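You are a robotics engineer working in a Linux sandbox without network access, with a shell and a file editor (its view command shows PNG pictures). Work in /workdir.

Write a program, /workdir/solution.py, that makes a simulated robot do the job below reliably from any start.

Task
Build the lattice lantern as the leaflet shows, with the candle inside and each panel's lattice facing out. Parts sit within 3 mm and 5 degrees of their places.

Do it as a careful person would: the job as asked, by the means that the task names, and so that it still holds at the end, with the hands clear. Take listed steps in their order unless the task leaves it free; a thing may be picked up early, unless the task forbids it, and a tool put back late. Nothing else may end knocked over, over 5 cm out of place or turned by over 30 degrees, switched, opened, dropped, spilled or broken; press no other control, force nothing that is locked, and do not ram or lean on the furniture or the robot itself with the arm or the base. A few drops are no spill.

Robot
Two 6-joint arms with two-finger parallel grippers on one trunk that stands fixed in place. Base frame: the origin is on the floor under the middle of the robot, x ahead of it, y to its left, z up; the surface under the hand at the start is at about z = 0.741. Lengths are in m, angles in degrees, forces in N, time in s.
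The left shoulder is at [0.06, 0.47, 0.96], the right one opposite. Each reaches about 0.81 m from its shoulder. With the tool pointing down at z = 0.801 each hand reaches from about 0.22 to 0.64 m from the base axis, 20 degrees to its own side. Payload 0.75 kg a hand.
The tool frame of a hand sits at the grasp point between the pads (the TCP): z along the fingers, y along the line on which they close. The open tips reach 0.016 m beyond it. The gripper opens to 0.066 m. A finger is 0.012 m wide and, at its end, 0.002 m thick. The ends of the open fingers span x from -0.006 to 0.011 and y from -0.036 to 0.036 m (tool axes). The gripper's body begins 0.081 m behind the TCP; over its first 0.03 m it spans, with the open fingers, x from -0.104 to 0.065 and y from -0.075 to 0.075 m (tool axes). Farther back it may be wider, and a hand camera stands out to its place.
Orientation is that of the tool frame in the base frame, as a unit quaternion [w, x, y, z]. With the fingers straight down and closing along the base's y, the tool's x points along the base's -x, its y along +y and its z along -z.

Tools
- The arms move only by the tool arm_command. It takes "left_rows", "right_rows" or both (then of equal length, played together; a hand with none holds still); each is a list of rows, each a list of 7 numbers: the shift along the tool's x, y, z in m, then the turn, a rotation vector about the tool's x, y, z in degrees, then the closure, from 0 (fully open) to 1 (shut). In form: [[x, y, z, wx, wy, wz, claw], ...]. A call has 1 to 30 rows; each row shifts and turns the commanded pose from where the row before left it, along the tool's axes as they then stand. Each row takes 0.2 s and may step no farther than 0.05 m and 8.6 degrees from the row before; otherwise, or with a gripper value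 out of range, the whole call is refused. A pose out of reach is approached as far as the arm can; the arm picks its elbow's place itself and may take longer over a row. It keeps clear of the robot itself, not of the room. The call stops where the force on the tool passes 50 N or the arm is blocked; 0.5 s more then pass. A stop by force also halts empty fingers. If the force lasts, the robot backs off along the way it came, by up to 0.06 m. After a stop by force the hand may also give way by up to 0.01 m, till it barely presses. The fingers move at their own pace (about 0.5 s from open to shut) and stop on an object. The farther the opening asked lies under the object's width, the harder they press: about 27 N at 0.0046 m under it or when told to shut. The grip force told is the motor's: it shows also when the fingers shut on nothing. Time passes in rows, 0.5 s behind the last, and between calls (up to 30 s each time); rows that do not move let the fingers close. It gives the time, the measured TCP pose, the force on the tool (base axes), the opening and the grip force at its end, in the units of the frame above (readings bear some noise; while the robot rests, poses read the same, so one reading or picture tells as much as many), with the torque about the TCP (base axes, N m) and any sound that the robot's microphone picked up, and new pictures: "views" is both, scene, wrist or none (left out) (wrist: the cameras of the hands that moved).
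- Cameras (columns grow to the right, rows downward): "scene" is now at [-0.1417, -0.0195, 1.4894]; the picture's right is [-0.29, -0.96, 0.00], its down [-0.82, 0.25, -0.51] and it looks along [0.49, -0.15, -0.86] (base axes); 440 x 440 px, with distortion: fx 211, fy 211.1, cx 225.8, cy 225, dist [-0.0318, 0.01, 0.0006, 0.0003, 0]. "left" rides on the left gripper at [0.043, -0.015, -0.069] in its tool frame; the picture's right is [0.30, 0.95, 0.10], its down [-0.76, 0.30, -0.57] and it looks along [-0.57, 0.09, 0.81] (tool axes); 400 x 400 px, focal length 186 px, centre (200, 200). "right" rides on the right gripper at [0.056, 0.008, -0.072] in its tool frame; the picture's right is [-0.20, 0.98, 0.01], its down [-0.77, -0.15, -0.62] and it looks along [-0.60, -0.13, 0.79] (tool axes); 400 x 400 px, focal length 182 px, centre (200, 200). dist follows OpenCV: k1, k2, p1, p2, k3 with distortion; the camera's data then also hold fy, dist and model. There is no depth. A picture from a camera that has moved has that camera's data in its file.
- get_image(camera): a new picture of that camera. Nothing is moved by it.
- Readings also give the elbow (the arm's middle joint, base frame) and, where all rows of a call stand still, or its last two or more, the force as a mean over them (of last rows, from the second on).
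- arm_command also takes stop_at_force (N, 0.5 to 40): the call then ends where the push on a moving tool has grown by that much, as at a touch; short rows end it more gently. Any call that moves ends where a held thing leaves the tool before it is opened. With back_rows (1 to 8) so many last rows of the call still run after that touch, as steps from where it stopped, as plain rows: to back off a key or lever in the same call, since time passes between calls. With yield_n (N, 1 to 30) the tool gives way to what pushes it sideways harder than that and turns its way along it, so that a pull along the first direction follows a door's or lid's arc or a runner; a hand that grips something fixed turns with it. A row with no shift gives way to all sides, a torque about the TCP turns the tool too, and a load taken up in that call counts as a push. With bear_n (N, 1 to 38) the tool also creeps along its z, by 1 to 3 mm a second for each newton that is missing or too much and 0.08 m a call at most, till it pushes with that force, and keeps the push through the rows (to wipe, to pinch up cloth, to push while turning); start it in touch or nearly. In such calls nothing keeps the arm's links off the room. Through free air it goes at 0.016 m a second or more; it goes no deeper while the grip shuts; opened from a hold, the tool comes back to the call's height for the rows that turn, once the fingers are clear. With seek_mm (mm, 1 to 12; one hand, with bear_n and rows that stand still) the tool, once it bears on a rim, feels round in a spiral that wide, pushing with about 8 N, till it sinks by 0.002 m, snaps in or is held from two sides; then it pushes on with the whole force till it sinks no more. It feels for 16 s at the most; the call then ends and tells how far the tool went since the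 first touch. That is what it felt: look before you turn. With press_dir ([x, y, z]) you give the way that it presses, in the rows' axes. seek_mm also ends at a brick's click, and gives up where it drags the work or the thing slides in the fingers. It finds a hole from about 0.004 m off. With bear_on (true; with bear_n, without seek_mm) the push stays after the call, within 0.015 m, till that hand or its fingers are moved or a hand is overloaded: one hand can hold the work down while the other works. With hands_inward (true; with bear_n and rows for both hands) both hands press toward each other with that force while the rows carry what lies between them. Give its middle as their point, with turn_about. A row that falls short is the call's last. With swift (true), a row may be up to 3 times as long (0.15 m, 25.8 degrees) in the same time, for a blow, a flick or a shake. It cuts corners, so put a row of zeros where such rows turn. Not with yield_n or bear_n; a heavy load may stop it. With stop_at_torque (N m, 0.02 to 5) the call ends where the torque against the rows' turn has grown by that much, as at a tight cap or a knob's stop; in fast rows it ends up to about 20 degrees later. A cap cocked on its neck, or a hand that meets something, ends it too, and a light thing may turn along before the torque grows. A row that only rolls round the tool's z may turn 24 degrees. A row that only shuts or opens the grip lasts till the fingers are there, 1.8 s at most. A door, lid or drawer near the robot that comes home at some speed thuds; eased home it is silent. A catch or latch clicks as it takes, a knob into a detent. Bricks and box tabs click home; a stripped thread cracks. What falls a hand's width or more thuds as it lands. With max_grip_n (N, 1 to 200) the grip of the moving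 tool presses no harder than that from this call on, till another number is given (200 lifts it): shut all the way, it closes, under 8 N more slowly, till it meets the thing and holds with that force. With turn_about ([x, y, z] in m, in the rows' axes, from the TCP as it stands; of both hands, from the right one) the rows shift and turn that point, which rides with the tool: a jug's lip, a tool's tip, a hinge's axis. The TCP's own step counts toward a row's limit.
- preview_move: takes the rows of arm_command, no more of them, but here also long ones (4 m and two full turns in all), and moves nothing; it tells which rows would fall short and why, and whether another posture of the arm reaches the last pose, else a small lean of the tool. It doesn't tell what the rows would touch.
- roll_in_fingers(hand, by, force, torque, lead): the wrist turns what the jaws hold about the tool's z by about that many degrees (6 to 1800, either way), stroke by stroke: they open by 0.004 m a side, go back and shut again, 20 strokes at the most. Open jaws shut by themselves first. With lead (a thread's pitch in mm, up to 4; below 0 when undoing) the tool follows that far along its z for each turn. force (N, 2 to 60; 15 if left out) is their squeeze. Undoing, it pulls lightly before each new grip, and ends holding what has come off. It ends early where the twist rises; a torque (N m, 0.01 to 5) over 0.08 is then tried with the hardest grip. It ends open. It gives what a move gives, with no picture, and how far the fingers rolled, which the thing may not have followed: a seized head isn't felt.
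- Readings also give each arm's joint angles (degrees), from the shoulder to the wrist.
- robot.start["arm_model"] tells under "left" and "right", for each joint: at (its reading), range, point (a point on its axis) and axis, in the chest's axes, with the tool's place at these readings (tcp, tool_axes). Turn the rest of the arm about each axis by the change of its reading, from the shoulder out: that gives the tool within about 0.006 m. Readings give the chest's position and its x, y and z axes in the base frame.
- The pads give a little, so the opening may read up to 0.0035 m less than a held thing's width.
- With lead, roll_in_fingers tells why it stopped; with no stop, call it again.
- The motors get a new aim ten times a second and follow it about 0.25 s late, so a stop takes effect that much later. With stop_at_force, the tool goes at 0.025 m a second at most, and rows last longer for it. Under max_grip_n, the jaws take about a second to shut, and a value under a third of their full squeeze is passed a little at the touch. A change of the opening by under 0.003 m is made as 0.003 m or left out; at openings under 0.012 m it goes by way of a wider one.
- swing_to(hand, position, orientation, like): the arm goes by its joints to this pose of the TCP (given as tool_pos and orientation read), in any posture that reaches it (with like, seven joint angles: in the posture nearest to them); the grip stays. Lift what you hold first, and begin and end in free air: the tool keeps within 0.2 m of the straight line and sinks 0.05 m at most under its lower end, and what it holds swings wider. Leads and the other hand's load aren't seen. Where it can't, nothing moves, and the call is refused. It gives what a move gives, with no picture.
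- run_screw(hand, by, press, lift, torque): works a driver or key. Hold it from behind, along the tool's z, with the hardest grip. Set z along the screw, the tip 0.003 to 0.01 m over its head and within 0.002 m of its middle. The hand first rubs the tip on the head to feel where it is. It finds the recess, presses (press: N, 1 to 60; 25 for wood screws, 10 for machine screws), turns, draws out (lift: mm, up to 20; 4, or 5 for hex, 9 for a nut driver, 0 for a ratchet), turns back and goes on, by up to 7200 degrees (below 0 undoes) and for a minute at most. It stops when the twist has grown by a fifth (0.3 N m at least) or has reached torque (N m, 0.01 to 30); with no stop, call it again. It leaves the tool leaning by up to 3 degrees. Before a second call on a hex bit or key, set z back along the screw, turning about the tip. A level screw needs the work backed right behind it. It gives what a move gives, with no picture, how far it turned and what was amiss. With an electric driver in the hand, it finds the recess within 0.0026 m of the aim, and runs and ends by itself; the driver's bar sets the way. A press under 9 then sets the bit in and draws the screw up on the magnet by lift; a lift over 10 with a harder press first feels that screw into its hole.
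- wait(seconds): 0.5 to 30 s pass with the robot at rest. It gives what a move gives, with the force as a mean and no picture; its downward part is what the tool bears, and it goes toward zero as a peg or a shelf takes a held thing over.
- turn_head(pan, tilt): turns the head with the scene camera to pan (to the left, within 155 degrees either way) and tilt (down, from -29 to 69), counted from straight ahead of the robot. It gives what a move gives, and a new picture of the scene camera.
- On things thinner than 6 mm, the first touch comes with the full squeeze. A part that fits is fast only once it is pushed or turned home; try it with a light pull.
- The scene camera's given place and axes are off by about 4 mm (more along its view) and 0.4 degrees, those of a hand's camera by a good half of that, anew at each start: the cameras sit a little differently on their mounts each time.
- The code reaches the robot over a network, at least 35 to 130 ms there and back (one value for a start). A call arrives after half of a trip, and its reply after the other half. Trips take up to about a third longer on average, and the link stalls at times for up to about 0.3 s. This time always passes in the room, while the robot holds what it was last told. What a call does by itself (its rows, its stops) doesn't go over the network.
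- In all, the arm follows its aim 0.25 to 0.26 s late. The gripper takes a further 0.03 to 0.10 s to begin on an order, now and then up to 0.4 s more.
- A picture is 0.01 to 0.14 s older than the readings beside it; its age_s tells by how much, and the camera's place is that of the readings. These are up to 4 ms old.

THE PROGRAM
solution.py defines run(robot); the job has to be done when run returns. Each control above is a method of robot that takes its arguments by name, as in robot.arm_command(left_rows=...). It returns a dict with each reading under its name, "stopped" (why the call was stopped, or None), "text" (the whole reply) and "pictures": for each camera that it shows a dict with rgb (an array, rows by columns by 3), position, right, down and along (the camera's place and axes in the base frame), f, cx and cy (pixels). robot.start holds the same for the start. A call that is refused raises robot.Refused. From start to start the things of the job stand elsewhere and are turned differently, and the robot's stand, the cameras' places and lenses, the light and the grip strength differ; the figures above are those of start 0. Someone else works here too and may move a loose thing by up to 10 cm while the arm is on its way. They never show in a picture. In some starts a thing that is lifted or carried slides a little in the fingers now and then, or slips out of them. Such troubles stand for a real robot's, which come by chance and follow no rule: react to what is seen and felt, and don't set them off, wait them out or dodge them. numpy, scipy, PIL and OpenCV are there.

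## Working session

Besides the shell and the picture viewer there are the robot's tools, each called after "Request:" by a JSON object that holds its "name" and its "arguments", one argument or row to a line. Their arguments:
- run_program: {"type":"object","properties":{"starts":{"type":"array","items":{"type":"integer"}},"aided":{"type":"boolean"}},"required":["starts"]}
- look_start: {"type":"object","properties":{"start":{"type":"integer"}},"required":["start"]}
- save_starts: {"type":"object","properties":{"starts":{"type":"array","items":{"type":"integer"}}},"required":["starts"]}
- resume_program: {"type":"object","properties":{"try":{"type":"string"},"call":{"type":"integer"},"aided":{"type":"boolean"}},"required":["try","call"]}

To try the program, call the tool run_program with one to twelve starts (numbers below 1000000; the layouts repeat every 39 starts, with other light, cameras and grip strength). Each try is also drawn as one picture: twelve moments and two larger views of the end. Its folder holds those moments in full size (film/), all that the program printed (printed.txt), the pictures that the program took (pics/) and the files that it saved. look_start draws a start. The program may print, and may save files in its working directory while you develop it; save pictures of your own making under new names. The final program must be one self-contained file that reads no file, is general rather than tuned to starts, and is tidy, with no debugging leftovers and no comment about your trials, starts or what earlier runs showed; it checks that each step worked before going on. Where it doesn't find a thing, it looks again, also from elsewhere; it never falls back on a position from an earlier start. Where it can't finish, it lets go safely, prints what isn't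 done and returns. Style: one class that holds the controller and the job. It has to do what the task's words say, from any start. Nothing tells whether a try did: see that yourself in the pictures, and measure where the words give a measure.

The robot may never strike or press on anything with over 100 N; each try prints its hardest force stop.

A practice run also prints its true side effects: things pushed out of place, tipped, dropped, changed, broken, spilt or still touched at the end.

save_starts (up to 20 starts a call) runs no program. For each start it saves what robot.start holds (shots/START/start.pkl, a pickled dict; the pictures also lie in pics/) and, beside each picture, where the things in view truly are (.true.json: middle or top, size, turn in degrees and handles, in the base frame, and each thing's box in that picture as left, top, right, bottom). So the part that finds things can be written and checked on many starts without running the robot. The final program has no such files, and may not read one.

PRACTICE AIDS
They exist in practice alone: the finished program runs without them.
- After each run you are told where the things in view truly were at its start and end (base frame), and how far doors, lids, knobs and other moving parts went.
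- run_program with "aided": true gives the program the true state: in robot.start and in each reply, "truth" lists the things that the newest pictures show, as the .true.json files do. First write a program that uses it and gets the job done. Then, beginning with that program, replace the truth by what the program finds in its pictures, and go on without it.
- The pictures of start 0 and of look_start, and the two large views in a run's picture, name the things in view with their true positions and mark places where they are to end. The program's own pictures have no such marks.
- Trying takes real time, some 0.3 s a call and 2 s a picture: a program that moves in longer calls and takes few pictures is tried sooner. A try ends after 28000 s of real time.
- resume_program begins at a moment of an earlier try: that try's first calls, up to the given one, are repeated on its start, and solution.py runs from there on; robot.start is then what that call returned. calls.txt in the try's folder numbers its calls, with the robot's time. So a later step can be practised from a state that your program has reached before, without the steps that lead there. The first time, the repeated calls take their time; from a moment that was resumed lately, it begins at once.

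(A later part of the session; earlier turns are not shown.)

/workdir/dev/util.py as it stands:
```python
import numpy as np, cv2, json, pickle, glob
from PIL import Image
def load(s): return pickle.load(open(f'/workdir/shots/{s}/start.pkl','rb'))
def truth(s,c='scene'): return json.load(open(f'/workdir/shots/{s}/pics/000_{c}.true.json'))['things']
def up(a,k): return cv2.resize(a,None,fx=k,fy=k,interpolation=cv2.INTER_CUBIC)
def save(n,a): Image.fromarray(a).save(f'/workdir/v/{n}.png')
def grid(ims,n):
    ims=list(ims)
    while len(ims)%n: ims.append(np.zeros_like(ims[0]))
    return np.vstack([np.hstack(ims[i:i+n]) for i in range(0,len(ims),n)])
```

View /workdir/v/a.png

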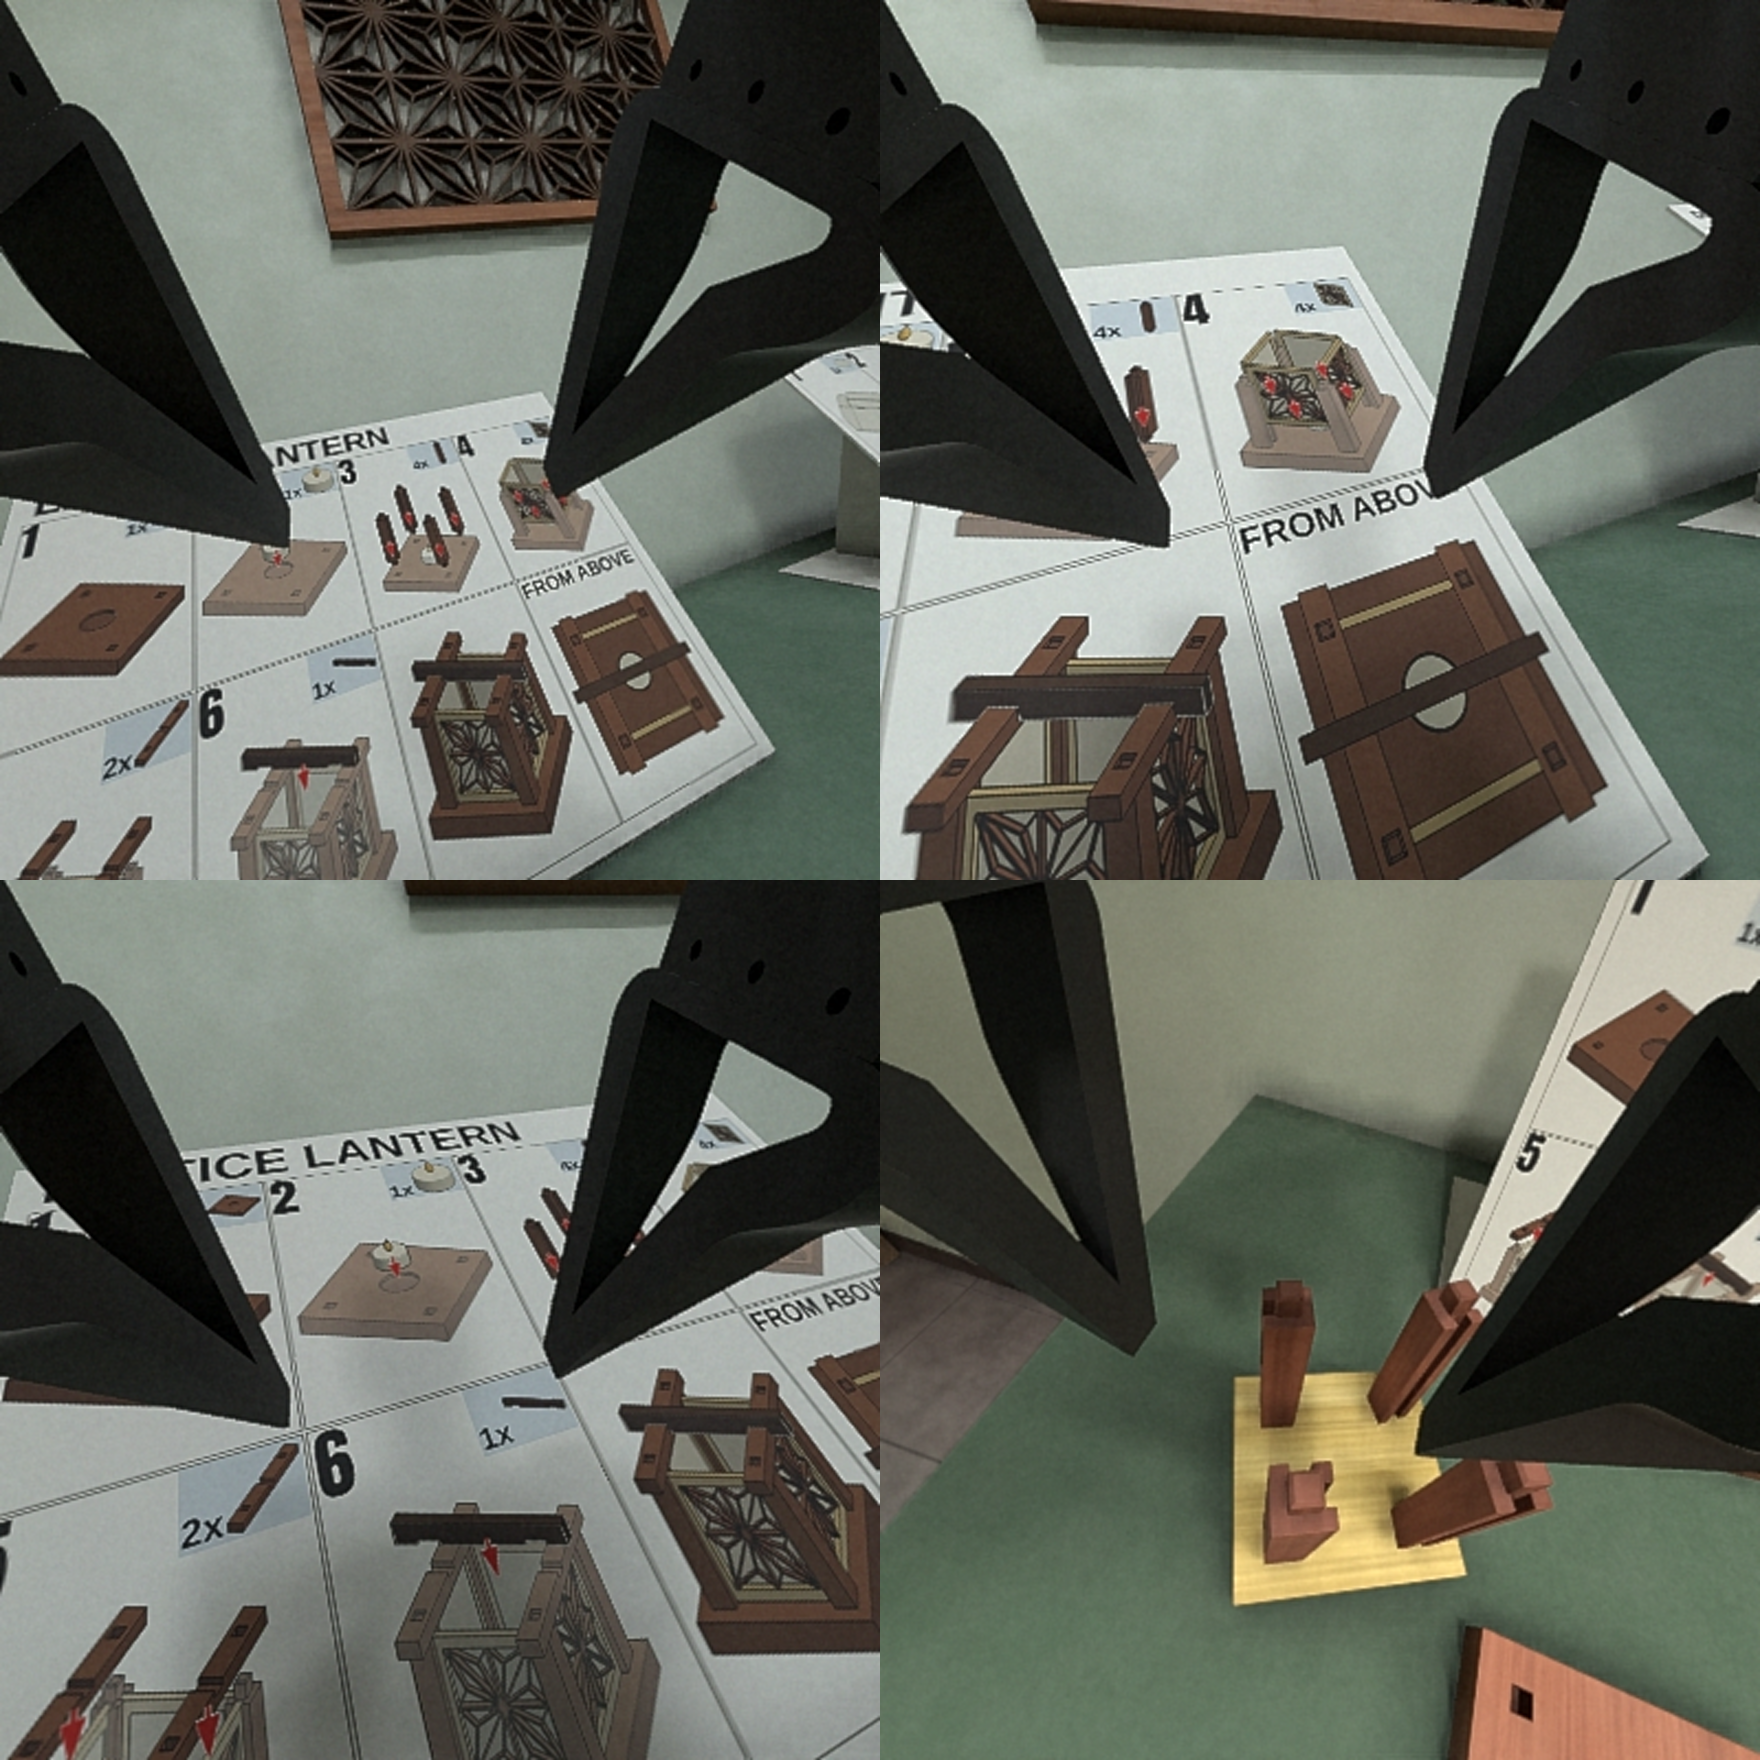

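View /workdir/v/b.png

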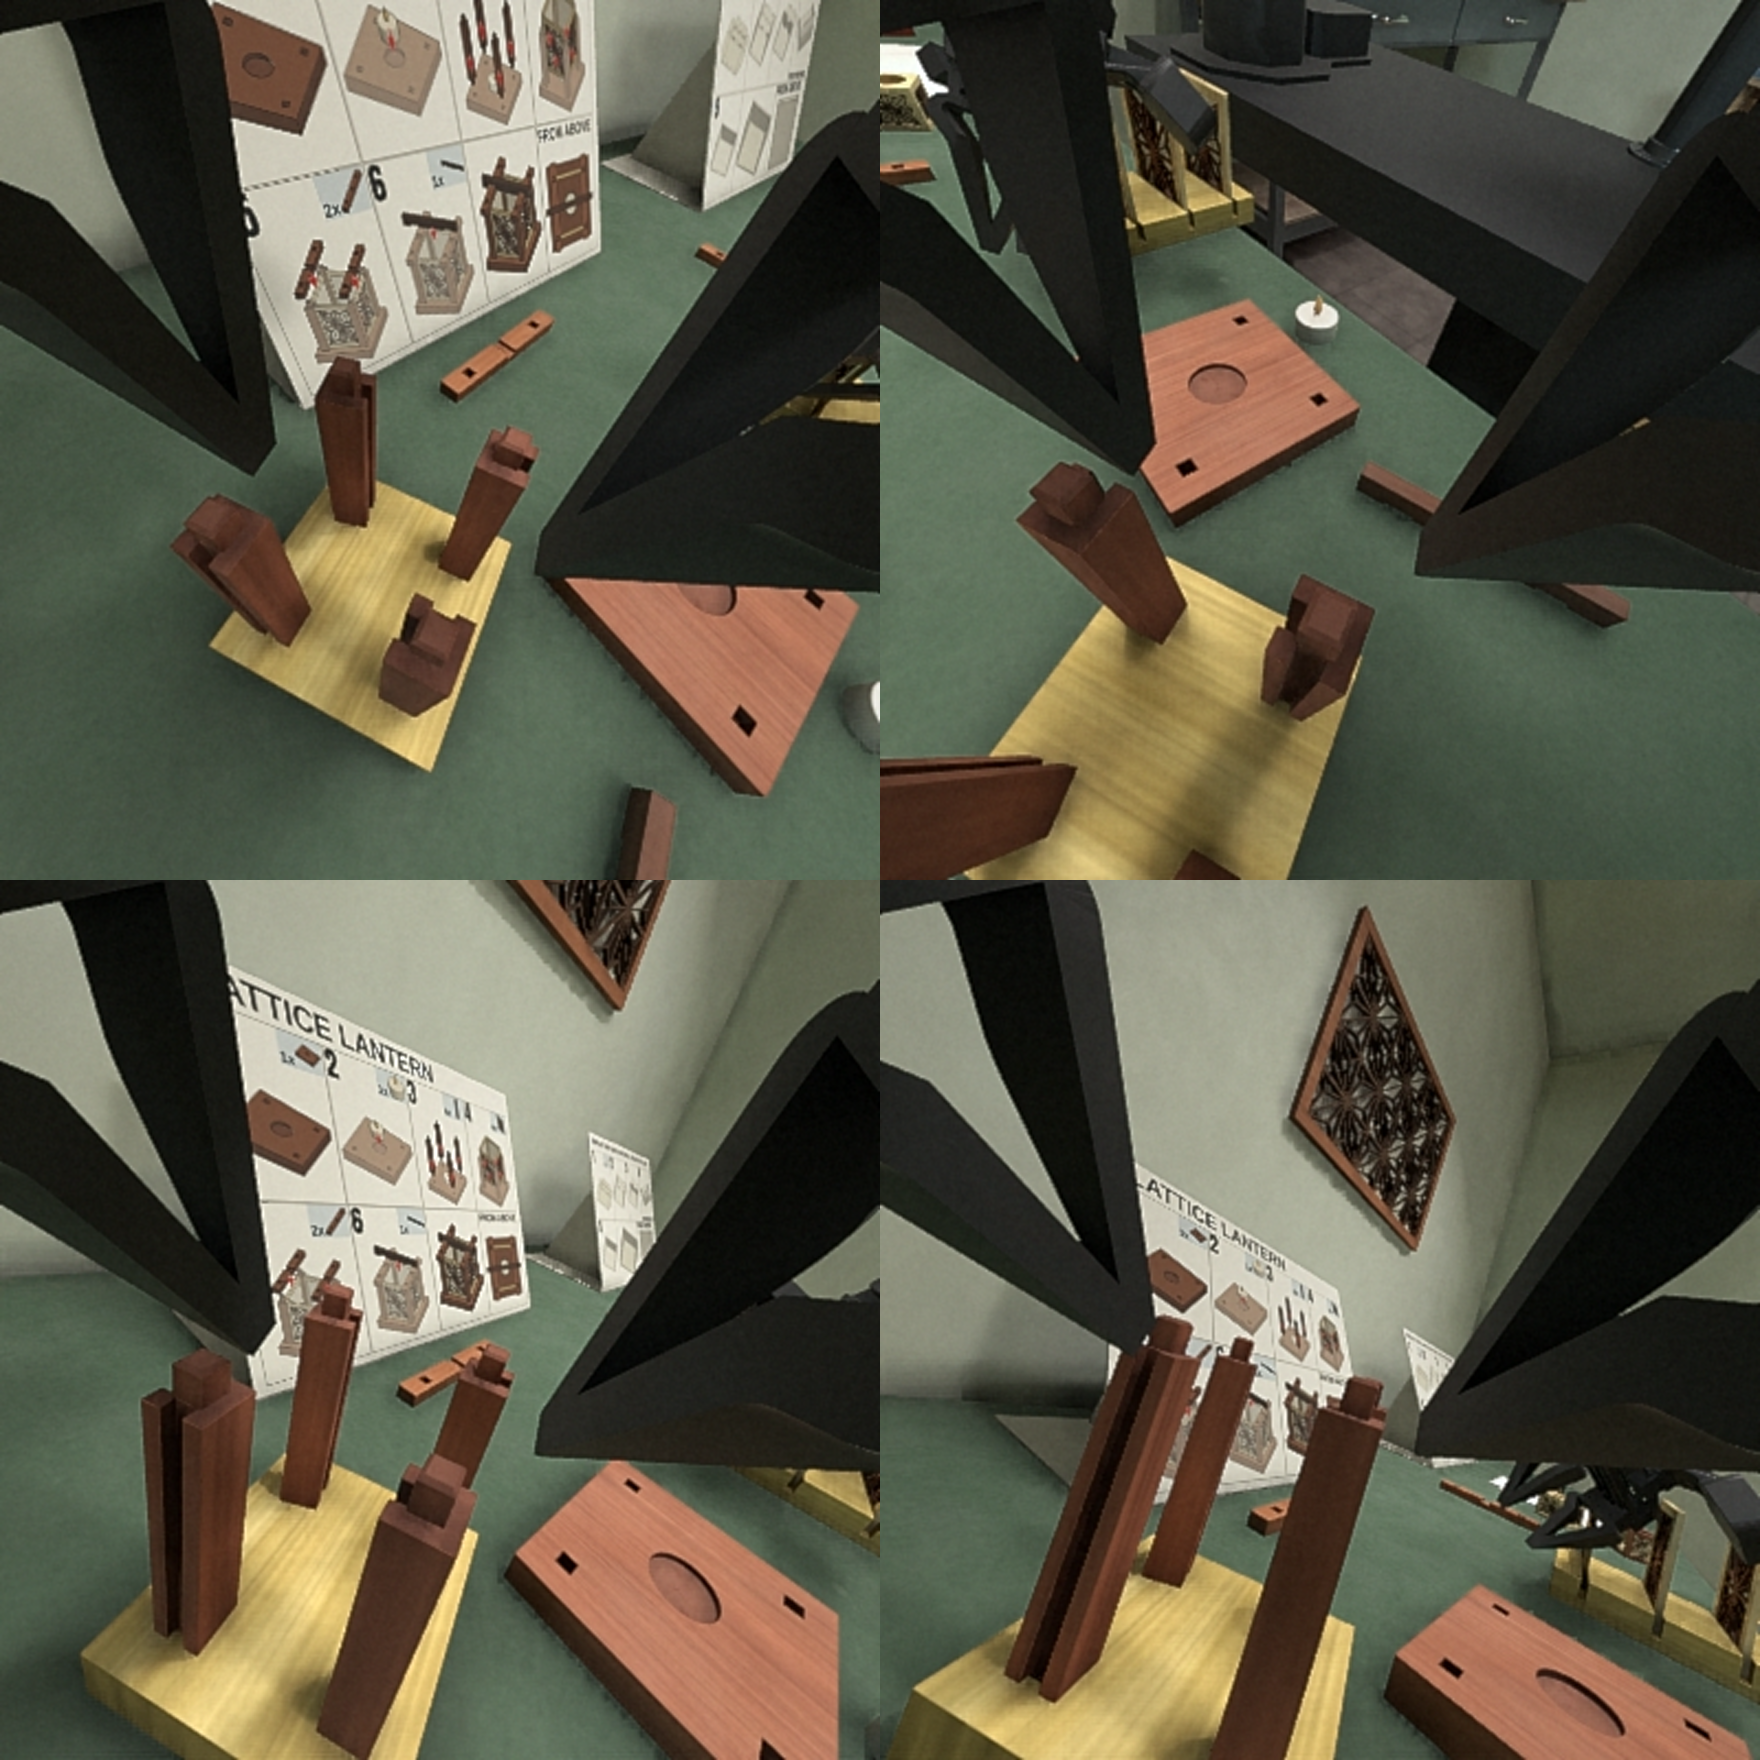

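```bash
cd /workdir/dev; cat > kin.py <<'E'
import numpy as np
from scipy.spatial.transform import Rotation as Rot
SIDE={'left':1,'right':-1}
def rot(ax,a):
    c,s=np.cos(a),np.sin(a); i,j=(ax+1)%3,(ax+2)%3
    T=np.eye(4); T[i,i]=T[j,j]=c; T[i,j]=-s; T[j,i]=s; return T
def tr(x=0,y=0,z=0):
    T=np.eye(4); T[:3,3]=x,y,z; return T
TOOL=np.array([[0,0,1,0],[0,1,0,0],[-1,0,0,0],[0,0,0,1.]])
def frames(h,q):
    A=tr(.06,.47*SIDE[h],.96)@rot(2,q[0]); B=A@rot(1,q[1]); C=B@tr(.05955,0,.3)@rot(1,q[2]-np.pi/2)
    D=C@rot(0,q[3]); E=D@tr(.3)@rot(1,q[4]); F=E@rot(0,q[5]); return [A,B,C,D,E,F,F@tr(.1998)@TOOL]
def fk(h,q): return frames(h,q)[-1]
def joints(h,r):
    a=np.radians(r[h+'_joint angles'])[[0,1,3,4,5,6]]; s=-SIDE[h]
    return a*[s,1,1,s,1,s]
def pose(h,r):
    q=r[h+'_orientation']; T=np.eye(4); T[:3,:3]=Rot.from_quat([*q[1:],q[0]]).as_matrix(); T[:3,3]=r[h+'_tool_pos']; return T
def ik(h,T,flip=1):
    w=T[:3,3]-.1998*T[:3,2]-[.06,.47*SIDE[h],.96]
    L1=np.hypot(.3,.05955); L2=.3; off=np.arctan2(.05955,.3)
    r=np.hypot(w[0],w[1]); d=np.linalg.norm(w)
    if d>L1+L2: return None
    q1=np.arctan2(w[1],w[0]); a=np.arccos((L1*L1+d*d-L2*L2)/(2*L1*d)); b=np.arccos((d*d-L1*L1-L2*L2)/(2*L1*L2))
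    q2=np.arctan2(r,w[2])-a-off; q3=b+off
    M=(rot(2,q1)@rot(1,q2+q3-np.pi/2)).T[:3,:3]@T[:3,:3]@TOOL[:3,:3].T
    q5=flip*np.arccos(np.clip(M[0,0],-1,1)); q4=np.arctan2(flip*M[1,0],-flip*M[2,0]); q6=np.arctan2(flip*M[0,1],flip*M[0,2])
    return np.array([q1,q2,q3,q4,q5,q6])
def row(A,B,g):
    D=np.linalg.inv(A)@B
    return [float(x) for x in (*D[:3,3],*Rot.from_matrix(D[:3,:3]).as_rotvec(degrees=True),g)]
def quat(T):
    q=Rot.from_matrix(T[:3,:3]).as_quat(); return [float(q[3]),*map(float,q[:3])]
def campose(c):
    T=np.eye(4); U,_,V=np.linalg.svd(np.array([c['right'],c['down'],c['along']]).T); T[:3,:3]=U@V; T[:3,3]=c['position']; return T
DOWN=np.diag([-1.,1,-1,1])
E
python3 -c "
from util import *
from kin import *
np.set_printoptions(precision=3,suppress=True,linewidth=200)
L=pickle.load(open('../runs/004_start0/log.pkl','rb'))
for i,(h,c,r) in enumerate(L[1:],1):
    T=pose(h,r); q=joints(h,r); print(i,np.degrees(ik(h,T)-q),[t['centre'] for t in r['truth'] if t['name']=='panel holder'])
for s in range(39):
    d=load(s); o=[s]
    for h in SIDE:
        c=d['pictures'][h]; M=np.linalg.inv(pose(h,d))@campose(c)
        o+=[M[:3,3],M[:3,2].round(2),M[0,0].round(2),c['f'],c.get('dist')]
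    if s<16: print(*o, d['arm_model']['left']['point'][1])
    else: assert 'dist' not in c
"
cat > ../solution.py <<'E'
import sys; sys.path.insert(0,'/workdir/dev')
from kin import *
import pickle
np.set_printoptions(precision=2,suppress=True,linewidth=200)
def run(robot):
    log=[]
    for h in ['left','right']:
        T=tr(.38,.1*SIDE[h],1.0)@rot(1,-.3)@DOWN
        r=robot.swing_to(hand=h,position=list(T[:3,3]),orientation=quat(T)); print(r['text'])
        q0=ik(h,T); qc=q0.copy(); log.append((h,qc.copy(),r))
        def go(q,n=1):
            nonlocal qc
            P=[fk(h,qc+(q-qc)*i/n) for i in range(n+1)]
            r=robot.arm_command(**{h+'_rows':[row(a,b,0) for a,b in zip(P,P[1:])]}); qc=q.copy(); log.append((h,qc.copy(),r))
            print(r['clock'],np.degrees(qc-q0),np.degrees(ik(h,pose(h,r))-q0),np.degrees(qc-ik(h,pose(h,r))),r[h+'_force'],r[h+'_wrist_torque'])
        go(qc); go(qc)
        d=np.radians([1,1,-1,1,1,1])
        for a in [.25,.5,.75,1,1.5,2,2,2,2.1,2.2,2.3,2,1.7,1.4,1.1,.8,.5,.2,-.1,-.4,-.7,-1,-1,-4,-4,-4,4,4,4,0,0]:
            go(q0+a*d,3 if abs(a)==4 or a==0 else 1)
        T=tr(.38,.35*SIDE[h],1.05)@DOWN
        r=robot.swing_to(hand=h,position=list(T[:3,3]),orientation=quat(T))
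    pickle.dump(log,open('log.pkl','wb'))
E
```

```text
1 [ 0.036 -0.038  0.002 -0.145 -0.047  0.121] [[0.391, -0.258, 0.755]]
2 [ 0.025  0.011 -0.023 -0.058  0.035  0.185] [[0.391, -0.258, 0.755]]
3 [ 0.046  0.701 -1.365  0.294  0.624 -0.415] [[0.391, -0.258, 0.755]]
4 [ 0.028 -0.03   0.031 -0.046 -0.027  0.144] [[0.391, -0.258, 0.755]]
5 [-0.016 -0.041  0.056 -0.081 -0.067  0.106] [[0.391, -0.258, 0.755]]
6 [ 0.015  0.082 -0.114 -0.236  0.02   0.199] [[0.391, -0.258, 0.755]]
7 [-0.012 -0.086  0.104  0.016 -0.104  0.017] [[0.391, -0.258, 0.755]]
8 [ 0.043 -0.008 -0.053  0.14   0.074 -0.17 ] [[0.312, -0.317, 0.755]]
9 [ 0.019 -0.038 -0.059  0.059  0.038  0.006] [[0.312, -0.317, 0.755]]
10 [-0.036  0.002  0.078 -0.009 -0.049  0.087] [[0.312, -0.317, 0.755]]
11 [ 0.081 -0.011  0.06   1.261  0.078 -1.133] [[0.324, -0.326, 0.755]]
12 [ 0.002  0.033 -0.086  1.126 -0.123 -1.072] [[0.324, -0.326, 0.755]]
13 [-0.049 -0.046  0.006  0.095 -0.059 -0.072] [[0.324, -0.326, 0.755]]
14 [-0.002 -0.058  0.091 -0.111 -0.072 -0.083] [[0.324, -0.326, 0.755]]
15 [-0.01   0.134 -0.235 -0.08   0.081 -0.019] [[0.324, -0.326, 0.755]]
16 [-0.006 -0.072  0.082 -0.031 -0.101  0.001] [[0.324, -0.326, 0.755]]
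17 [ 0.049 -0.004 -0.079  0.049  0.018  0.004] [[0.324, -0.326, 0.755]]
18 [ 0.037 -0.458  0.876  0.035 -0.565  0.079] [[0.324, -0.326, 0.755]]
19 [ 0.033 -0.458  0.811  0.036 -0.471  0.033] [[0.324, -0.326, 0.755]]
20 [-0.009  0.476 -0.933  0.06   0.41  -0.171] [[0.324, -0.326, 0.755]]
21 [-0.028  0.037 -0.146  0.043  0.082 -0.073] [[0.324, -0.326, 0.755]]
22 [-0.014 -0.067  0.094  0.058 -0.158 -0.069] [[0.324, -0.326, 0.755]]
23 [-0.035  0.004  0.072  0.23  -0.012 -0.18 ] [[0.324, -0.326, 0.755]]
24 [-0.024 -0.05   0.098 -0.05  -0.074  0.008] [[0.324, -0.326, 0.755]]
0 [ 0.043 -0.014 -0.069] [-0.58  0.09  0.81] 0.3 186.4 None [ 0.054  0.008 -0.072] [-0.6  -0.14  0.78] -0.2 181.8 None [0.06, 0.47, 0.0]
1 [ 0.049 -0.008 -0.073] [-0.59  0.21  0.78] 0.24 189.6 None [ 0.049  0.008 -0.074] [-0.6  -0.15  0.78] -0.27 214.4 None [0.06, 0.47, 0.0]
2 [ 0.049 -0.014 -0.074] [-0.62  0.22  0.76] 0.21 225.4 None [ 0.047  0.013 -0.074] [-0.52 -0.12  0.85] -0.24 192.1 None [0.06, 0.47, 0.0]
3 [ 0.049 -0.012 -0.07 ] [-0.62  0.22  0.75] 0.24 216.0 None [ 0.048  0.008 -0.069] [-0.55 -0.2   0.81] -0.3 210.0 None [0.06, 0.47, 0.0]
4 [ 0.052 -0.008 -0.072] [-0.51  0.12  0.85] 0.19 199.8 None [ 0.054  0.011 -0.074] [-0.51 -0.17  0.84] -0.22 190.0 None [0.06, 0.47, 0.0]
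5 [ 0.05  -0.018 -0.075] [-0.52  0.2   0.83] 0.22 220.9 None [ 0.049  0.01  -0.07 ] [-0.55 -0.21  0.81] -0.33 197.1 None [0.06, 0.47, 0.0]
6 [ 0.049 -0.006 -0.07 ] [-0.54  0.09  0.83] 0.15 194.5 None [ 0.053  0.009 -0.07 ] [-0.59 -0.21  0.78] -0.35 193.5 None [0.06, 0.47, 0.0]
7 [ 0.045 -0.017 -0.073] [-0.6   0.17  0.78] 0.31 213.9 None [ 0.048  0.014 -0.071] [-0.58 -0.15  0.8 ] -0.32 222.5 None [0.06, 0.47, 0.0]
8 [ 0.05  -0.016 -0.074] [-0.6   0.12  0.79] 0.22 188.5 None [ 0.052  0.014 -0.071] [-0.61 -0.12  0.79] -0.22 188.0 None [0.06, 0.47, 0.0]
9 [ 0.048 -0.012 -0.072] [-0.58  0.22  0.79] 0.33 190.8 None [ 0.048  0.016 -0.069] [-0.55 -0.09  0.83] -0.3 199.1 None [0.06, 0.47, 0.0]
10 [ 0.046 -0.017 -0.072] [-0.64  0.14  0.76] 0.3 207.0 None [ 0.052  0.012 -0.071] [-0.53 -0.11  0.84] -0.17 202.0 None [0.06, 0.47, 0.0]
11 [ 0.047 -0.01  -0.07 ] [-0.56  0.18  0.8 ] 0.31 196.6 None [ 0.055  0.011 -0.075] [-0.5  -0.19  0.84] -0.34 219.4 None [0.06, 0.47, 0.0]
12 [ 0.047 -0.007 -0.071] [-0.63  0.17  0.76] 0.22 228.3 None [ 0.051  0.013 -0.071] [-0.58 -0.23  0.78] -0.29 207.5 None [0.06, 0.47, 0.0]
13 [ 0.049 -0.013 -0.073] [-0.62  0.19  0.76] 0.35 212.2 None [ 0.044  0.018 -0.072] [-0.58 -0.09  0.81] -0.15 226.4 None [0.06, 0.47, 0.0]
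14 [ 0.051 -0.008 -0.072] [-0.59  0.13  0.8 ] 0.27 187.7 None [ 0.048  0.009 -0.072] [-0.6  -0.15  0.79] -0.32 225.4 None [0.06, 0.47, 0.0]
15 [ 0.052 -0.014 -0.071] [-0.58  0.15  0.8 ] 0.19 183.5 None [ 0.049  0.017 -0.069] [-0.59 -0.19  0.79] -0.25 199.0 None [0.06, 0.47, 0.0]
```

Request:
{"name": "run_program", "arguments": {
  "starts": [0,1],
  "aided": true
}}

```text
start 0: the program ran to its end; ended at 62 s after 70 calls; force stops 0; side effects: none; picture: runs/005_start0/film.png
truly, at the start (base frame, m): lantern base middle [0.407, -0.061, 0.752], turned -4.0 degrees; grooved post middle [0.49, 0.115, 0.823], turned -67.0 degrees; grooved post middle [0.554, 0.143, 0.823], turned 24.0 degrees; grooved post middle [0.518, 0.052, 0.823], turned -157.0 degrees; grooved post middle [0.581, 0.079, 0.823], turned -144.0 degrees; lattice panel middle [0.309, -0.271, 0.805], turned 99.0 degrees; lattice panel middle [0.364, -0.263, 0.805], turned 99.0 degrees; lattice panel middle [0.418, -0.254, 0.805], turned 99.0 degrees; lattice panel middle [0.473, -0.246, 0.805], turned 99.0 degrees; battery candle middle [0.291, -0.082, 0.76], turned 70.0 degrees; top rail middle [0.541, -0.523, 0.748], turned -4.0 degrees; top rail middle [0.638, -0.128, 0.748], turned -85.0 degrees; dark handle bar middle [0.351, 0.134, 0.752], turned 107.0 degrees; panel holder middle [0.391, -0.258, 0.755], turned -81.0 degrees; post holder middle [0.536, 0.097, 0.755], turned -67.0 degrees; leaflet middle [0.789, -0.165, 0.88], turned -89.0 degrees
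truly, at the end (base frame, m): lantern base middle [0.407, -0.061, 0.752], turned -4.0 degrees; grooved post middle [0.49, 0.115, 0.823], turned -67.0 degrees; grooved post middle [0.554, 0.143, 0.823], turned 24.0 degrees; grooved post middle [0.518, 0.052, 0.823], turned -157.0 degrees; grooved post middle [0.581, 0.079, 0.823], turned -144.0 degrees; lattice panel middle [0.309, -0.271, 0.805], turned 99.0 degrees; lattice panel middle [0.364, -0.263, 0.805], turned 99.0 degrees; lattice panel middle [0.418, -0.254, 0.805], turned 99.0 degrees; lattice panel middle [0.473, -0.246, 0.805], turned 99.0 degrees; battery candle middle [0.291, -0.082, 0.76], turned 70.0 degrees; top rail middle [0.541, -0.523, 0.748], turned -4.0 degrees; top rail middle [0.638, -0.128, 0.748], turned -85.0 degrees; dark handle bar middle [0.351, 0.134, 0.752], turned 107.0 degrees; panel holder middle [0.391, -0.258, 0.755], turned -81.0 degrees; post holder middle [0.536, 0.097, 0.755], turned -67.0 degrees; candleholder middle [0.339, -0.658, 0.763], turned -61.0 degrees
2, 0.07, -0.03]
45.5 [ 1.1  1.1 -1.1  1.1  1.1  1.1] [ 1.2   2.41 -1.16  1.49  1.5   1.22] [-0.1  -1.31  0.06 -0.39 -0.4  -0.12] [0.7, 1.4, 1.6] [0.0, 0.12, -0.1]
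46.3 [ 0.8  0.8 -0.8  0.8  0.8  0.8] [ 0.96  2.34 -0.96  1.11  1.11  1.23] [-0.16 -1.54  0.16 -0.31 -0.31 -0.43] [4.0, 7.0, 2.5] [-0.06, 0.08, -0.08]
47.0 [ 0.5  0.5 -0.5  0.5  0.5  0.5] [ 0.6   2.36 -0.84  0.73  0.83  0.53] [-0.1  -1.86  0.34 -0.23 -0.33 -0.03] [3.7, 7.0, 1.9] [-0.09, 0.17, -0.04]
47.8 [ 0.2  0.2 -0.2  0.2  0.2  0.2] [ 0.35  2.33 -0.76  0.44  0.8   0.35] [-0.15 -2.13  0.56 -0.24 -0.6  -0.15] [3.1, 5.8, 2.0] [-0.05, 0.12, -0.06]
48.6 [-0.1 -0.1  0.1 -0.1 -0.1 -0.1] [ 0.07  2.33 -0.21  0.37  0.29  0.22] [-0.17 -2.43  0.31 -0.47 -0.39 -0.32] [7.3, 11.4, 2.2] [-0.07, 0.15, -0.07]
49.3 [-0.4 -0.4  0.4 -0.4 -0.4 -0.4] [-0.12  2.22  0.19 -0.09 -0.01 -0.38] [-0.28 -2.62  0.21 -0.31 -0.39 -0.02] [7.0, 10.4, 1.3] [-0.08, 0.12, -0.06]
50.1 [-0.7 -0.7  0.7 -0.7 -0.7 -0.7] [-0.46  1.88  0.58 -0.46 -0.37 -0.47] [-0.24 -2.58  0.12 -0.24 -0.33 -0.23] [6.6, 10.0, 2.1] [-0.14, 0.16, -0.1]
50.8 [-1. -1.  1. -1. -1. -1.] [-0.79  1.34  1.25 -0.82 -1.07 -0.5 ] [-0.21 -2.34 -0.25 -0.18  0.07 -0.5 ] [6.4, 9.8, 0.7] [-0.09, 0.16, -0.08]
51.6 [-1. -1.  1. -1. -1. -1.] [-0.83  1.33  1.27 -0.82 -1.08 -0.53] [-0.17 -2.33 -0.27 -0.18  0.08 -0.47] [5.4, 8.3, 1.1] [-0.04, 0.1, -0.06]
52.8 [-4. -4.  4. -4. -4. -4.] [-3.92 -1.26  3.49 -3.43 -3.46 -3.99] [-0.08 -2.74  0.51 -0.57 -0.54 -0.01] [7.4, 9.1, 2.3] [-0.11, 0.15, -0.08]
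53.9 [-4. -4.  4. -4. -4. -4.] [-3.95 -1.27  3.55 -3.43 -3.51 -4.  ] [-0.05 -2.73  0.45 -0.57 -0.49  0.  ] [6.6, 9.6, 2.2] [-0.11, 0.15, -0.1]
55.1 [-4. -4.  4. -4. -4. -4.] [-3.95 -1.27  3.55 -3.43 -3.51 -4.  ] [-0.05 -2.73  0.45 -0.57 -0.49  0.  ] [7.5, 9.7, 1.8] [-0.11, 0.18, -0.09]
56.2 [ 4.  4. -4.  4.  4.  4.] [ 4.05  4.47 -3.27  3.65  3.82  3.89] [-0.05 -0.47 -0.73  0.35  0.18  0.11] [-5.2, -9.9, -3.6] [0.1, -0.13, 0.05]
57.4 [ 4.  4. -4.  4.  4.  4.] [ 4.09  4.61 -3.46  3.69  4.05  4.02] [-0.09 -0.61 -0.54  0.31 -0.05 -0.02] [-5.7, -10.1, -2.1] [0.13, -0.13, 0.03]
58.6 [ 4.  4. -4.  4.  4.  4.] [ 4.09  4.61 -3.46  3.69  4.05  4.02] [-0.09 -0.61 -0.54  0.31 -0.05 -0.02] [-5.7, -11.0, -2.8] [0.15, -0.18, 0.01]
59.7 [0. 0. 0. 0. 0. 0.] [ 0.34  2.76 -0.54  0.18  0.29  0.42] [-0.34 -2.76  0.54 -0.18 -0.29 -0.42] [7.4, 10.9, 2.1] [-0.07, 0.14, -0.03]
60.9 [0. 0. 0. 0. 0. 0.] [ 0.34  2.79 -0.61  0.12  0.4   0.3 ] [-0.34 -2.79  0.61 -0.12 -0.4  -0.3 ] [6.6, 10.2, 1.3] [-0.09, 0.15, -0.06]

start 1: the program ran to its end; ended at 64 s after 70 calls; force stops 0; side effects: none; picture: runs/005_start1/film.png
truly, at the start (base frame, m): lantern base middle [0.49, 0.023, 0.745], turned 81.0 degrees; grooved post middle [0.493, 0.272, 0.816], turned -80.0 degrees; grooved post middle [0.561, 0.267, 0.816], turned -4.0 degrees; grooved post middle [0.489, 0.203, 0.816], turned 73.0 degrees; grooved post middle [0.557, 0.199, 0.816], turned 73.0 degrees; lattice panel middle [0.332, -0.24, 0.798], turned -99.0 degrees; lattice panel middle [0.386, -0.249, 0.797], turned 81.0 degrees; lattice panel middle [0.44, -0.257, 0.797], turned -98.0 degrees; lattice panel middle [0.494, -0.265, 0.797], turned 81.0 degrees; battery candle middle [0.298, 0.223, 0.753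], turned 114.0 degrees; top rail middle [0.516, -0.141, 0.741], turned -179.0 degrees; top rail middle [0.365, 0.298, 0.741], turned -37.0 degrees; dark handle bar middle [0.368, 0.136, 0.745], turned 96.0 degrees; post holder middle [0.525, 0.235, 0.748], turned -94.0 degrees; panel holder middle [0.413, -0.253, 0.748], turned -99.0 degrees
truly, at the end (base frame, m): lantern base middle [0.49, 0.023, 0.745], turned 81.0 degrees; grooved post middle [0.493, 0.272, 0.816], turned -80.0 degrees; grooved post middle [0.561, 0.267, 0.816], turned -4.0 degrees; grooved post middle [0.489, 0.203, 0.816], turned 73.0 degrees; grooved post middle [0.557, 0.199, 0.816], turned 73.0 degrees; lattice panel middle [0.332, -0.24, 0.798], turned -99.0 degrees; lattice panel middle [0.386, -0.249, 0.797], turned 81.0 degrees; lattice panel middle [0.44, -0.257, 0.797], turned -98.0 degrees; lattice panel middle [0.494, -0.265, 0.797], turned 81.0 degrees; battery candle middle [0.298, 0.223, 0.753], turned 114.0 degrees; top rail middle [0.516, -0.141, 0.741], turned -179.0 degrees; top rail middle [0.365, 0.298, 0.741], turned -37.0 degrees; dark handle bar middle [0.368, 0.136, 0.745], turned 96.0 degrees; panel holder middle [0.413, -0.253, 0.748], turned -99.0 degrees; post holder middle [0.525, 0.235, 0.748], turned -94.0 degrees; candleholder middle [0.527, -0.543, 0.76], turned -158.0 degrees
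.14, 0.16, -0.04]
47.0 [ 1.1  1.1 -1.1  1.1  1.1  1.1] [ 1.34  2.53 -1.25  1.28  1.37  1.3 ] [-0.24 -1.43  0.15 -0.18 -0.27 -0.2 ] [3.3, 7.3, 2.8] [-0.13, 0.16, -0.04]
47.8 [ 0.8  0.8 -0.8  0.8  0.8  0.8] [ 0.97  2.49 -1.12  1.25  1.32  1.08] [-0.17 -1.69  0.32 -0.45 -0.52 -0.28] [4.1, 6.4, 1.9] [-0.02, 0.06, -0.08]
48.6 [ 0.5  0.5 -0.5  0.5  0.5  0.5] [ 0.63  2.5  -0.66  0.83  0.79  0.94] [-0.13 -2.    0.16 -0.33 -0.29 -0.44] [6.1, 9.1, 2.7] [-0.18, 0.13, -0.09]
49.4 [ 0.2  0.2 -0.2  0.2  0.2  0.2] [ 0.27  2.46 -0.59  0.63  0.59  0.18] [-0.07 -2.26  0.39 -0.43 -0.39  0.02] [5.9, 8.9, 2.3] [-0.12, 0.18, -0.11]
50.1 [-0.1 -0.1  0.1 -0.1 -0.1 -0.1] [ 0.06  2.52 -0.22  0.03  0.17  0.2 ] [-0.16 -2.62  0.32 -0.13 -0.27 -0.3 ] [6.6, 10.6, 2.0] [-0.13, 0.17, -0.05]
50.9 [-0.4 -0.4  0.4 -0.4 -0.4 -0.4] [-0.3   2.21  0.13 -0.04 -0.01  0.  ] [-0.1  -2.61  0.27 -0.36 -0.39 -0.4 ] [7.1, 11.3, 1.0] [-0.13, 0.11, -0.07]
51.7 [-0.7 -0.7  0.7 -0.7 -0.7 -0.7] [-0.64  1.91  0.49 -0.17 -0.32 -0.73] [-0.06 -2.61  0.21 -0.53 -0.38  0.03] [6.8, 9.5, 0.6] [-0.15, 0.19, -0.1]
52.5 [-1. -1.  1. -1. -1. -1.] [-1.    1.73  0.52 -0.5  -0.36 -0.91] [-0.   -2.73  0.48 -0.5  -0.64 -0.09] [7.5, 10.9, 1.3] [-0.13, 0.17, -0.1]
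53.3 [-1. -1.  1. -1. -1. -1.] [-0.98  1.79  0.43 -0.56 -0.23 -0.9 ] [-0.02 -2.79  0.57 -0.44 -0.77 -0.1 ] [6.7, 11.1, 0.9] [-0.13, 0.19, -0.07]
54.5 [-4. -4.  4. -4. -4. -4.] [-3.82 -1.54  3.75 -3.63 -3.56 -3.94] [-0.18 -2.46  0.25 -0.37 -0.44 -0.06] [7.0, 9.3, 1.7] [-0.12, 0.17, -0.04]
55.7 [-4. -4.  4. -4. -4. -4.] [-3.86 -1.56  3.78 -3.61 -3.6  -4.09] [-0.14 -2.44  0.22 -0.39 -0.4   0.09] [7.9, 10.1, 2.1] [-0.15, 0.2, -0.12]
56.9 [-4. -4.  4. -4. -4. -4.] [-3.86 -1.56  3.78 -3.61 -3.6  -4.09] [-0.14 -2.44  0.22 -0.39 -0.4   0.09] [7.3, 8.3, 2.0] [-0.08, 0.18, -0.12]
58.1 [ 4.  4. -4.  4.  4.  4.] [ 3.66  4.   -2.82  3.94  3.55  3.7 ] [ 0.34 -0.   -1.18  0.06  0.45  0.3 ] [-5.8, -10.5, -3.8] [0.09, -0.19, 0.05]
59.2 [ 4.  4. -4.  4.  4.  4.] [ 3.68  4.15 -3.02  4.09  3.82  3.67] [ 0.32 -0.15 -0.98 -0.09  0.18  0.33] [-5.6, -10.3, -3.4] [0.17, -0.16, 0.1]
60.4 [ 4.  4. -4.  4.  4.  4.] [ 3.68  4.15 -3.02  4.09  3.82  3.67] [ 0.32 -0.15 -0.98 -0.09  0.18  0.33] [-4.9, -10.1, -3.0] [0.15, -0.16, 0.05]
61.6 [0. 0. 0. 0. 0. 0.] [0.19 2.42 0.13 0.36 0.05 0.42] [-0.19 -2.42 -0.13 -0.36 -0.05 -0.42] [6.8, 10.2, 0.5] [-0.13, 0.16, -0.1]
62.8 [0. 0. 0. 0. 0. 0.] [ 0.13  2.37  0.27  0.36 -0.04  0.38] [-0.13 -2.37 -0.27 -0.36  0.04 -0.38] [7.2, 9.8, 2.2] [-0.13, 0.16, -0.09]
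```

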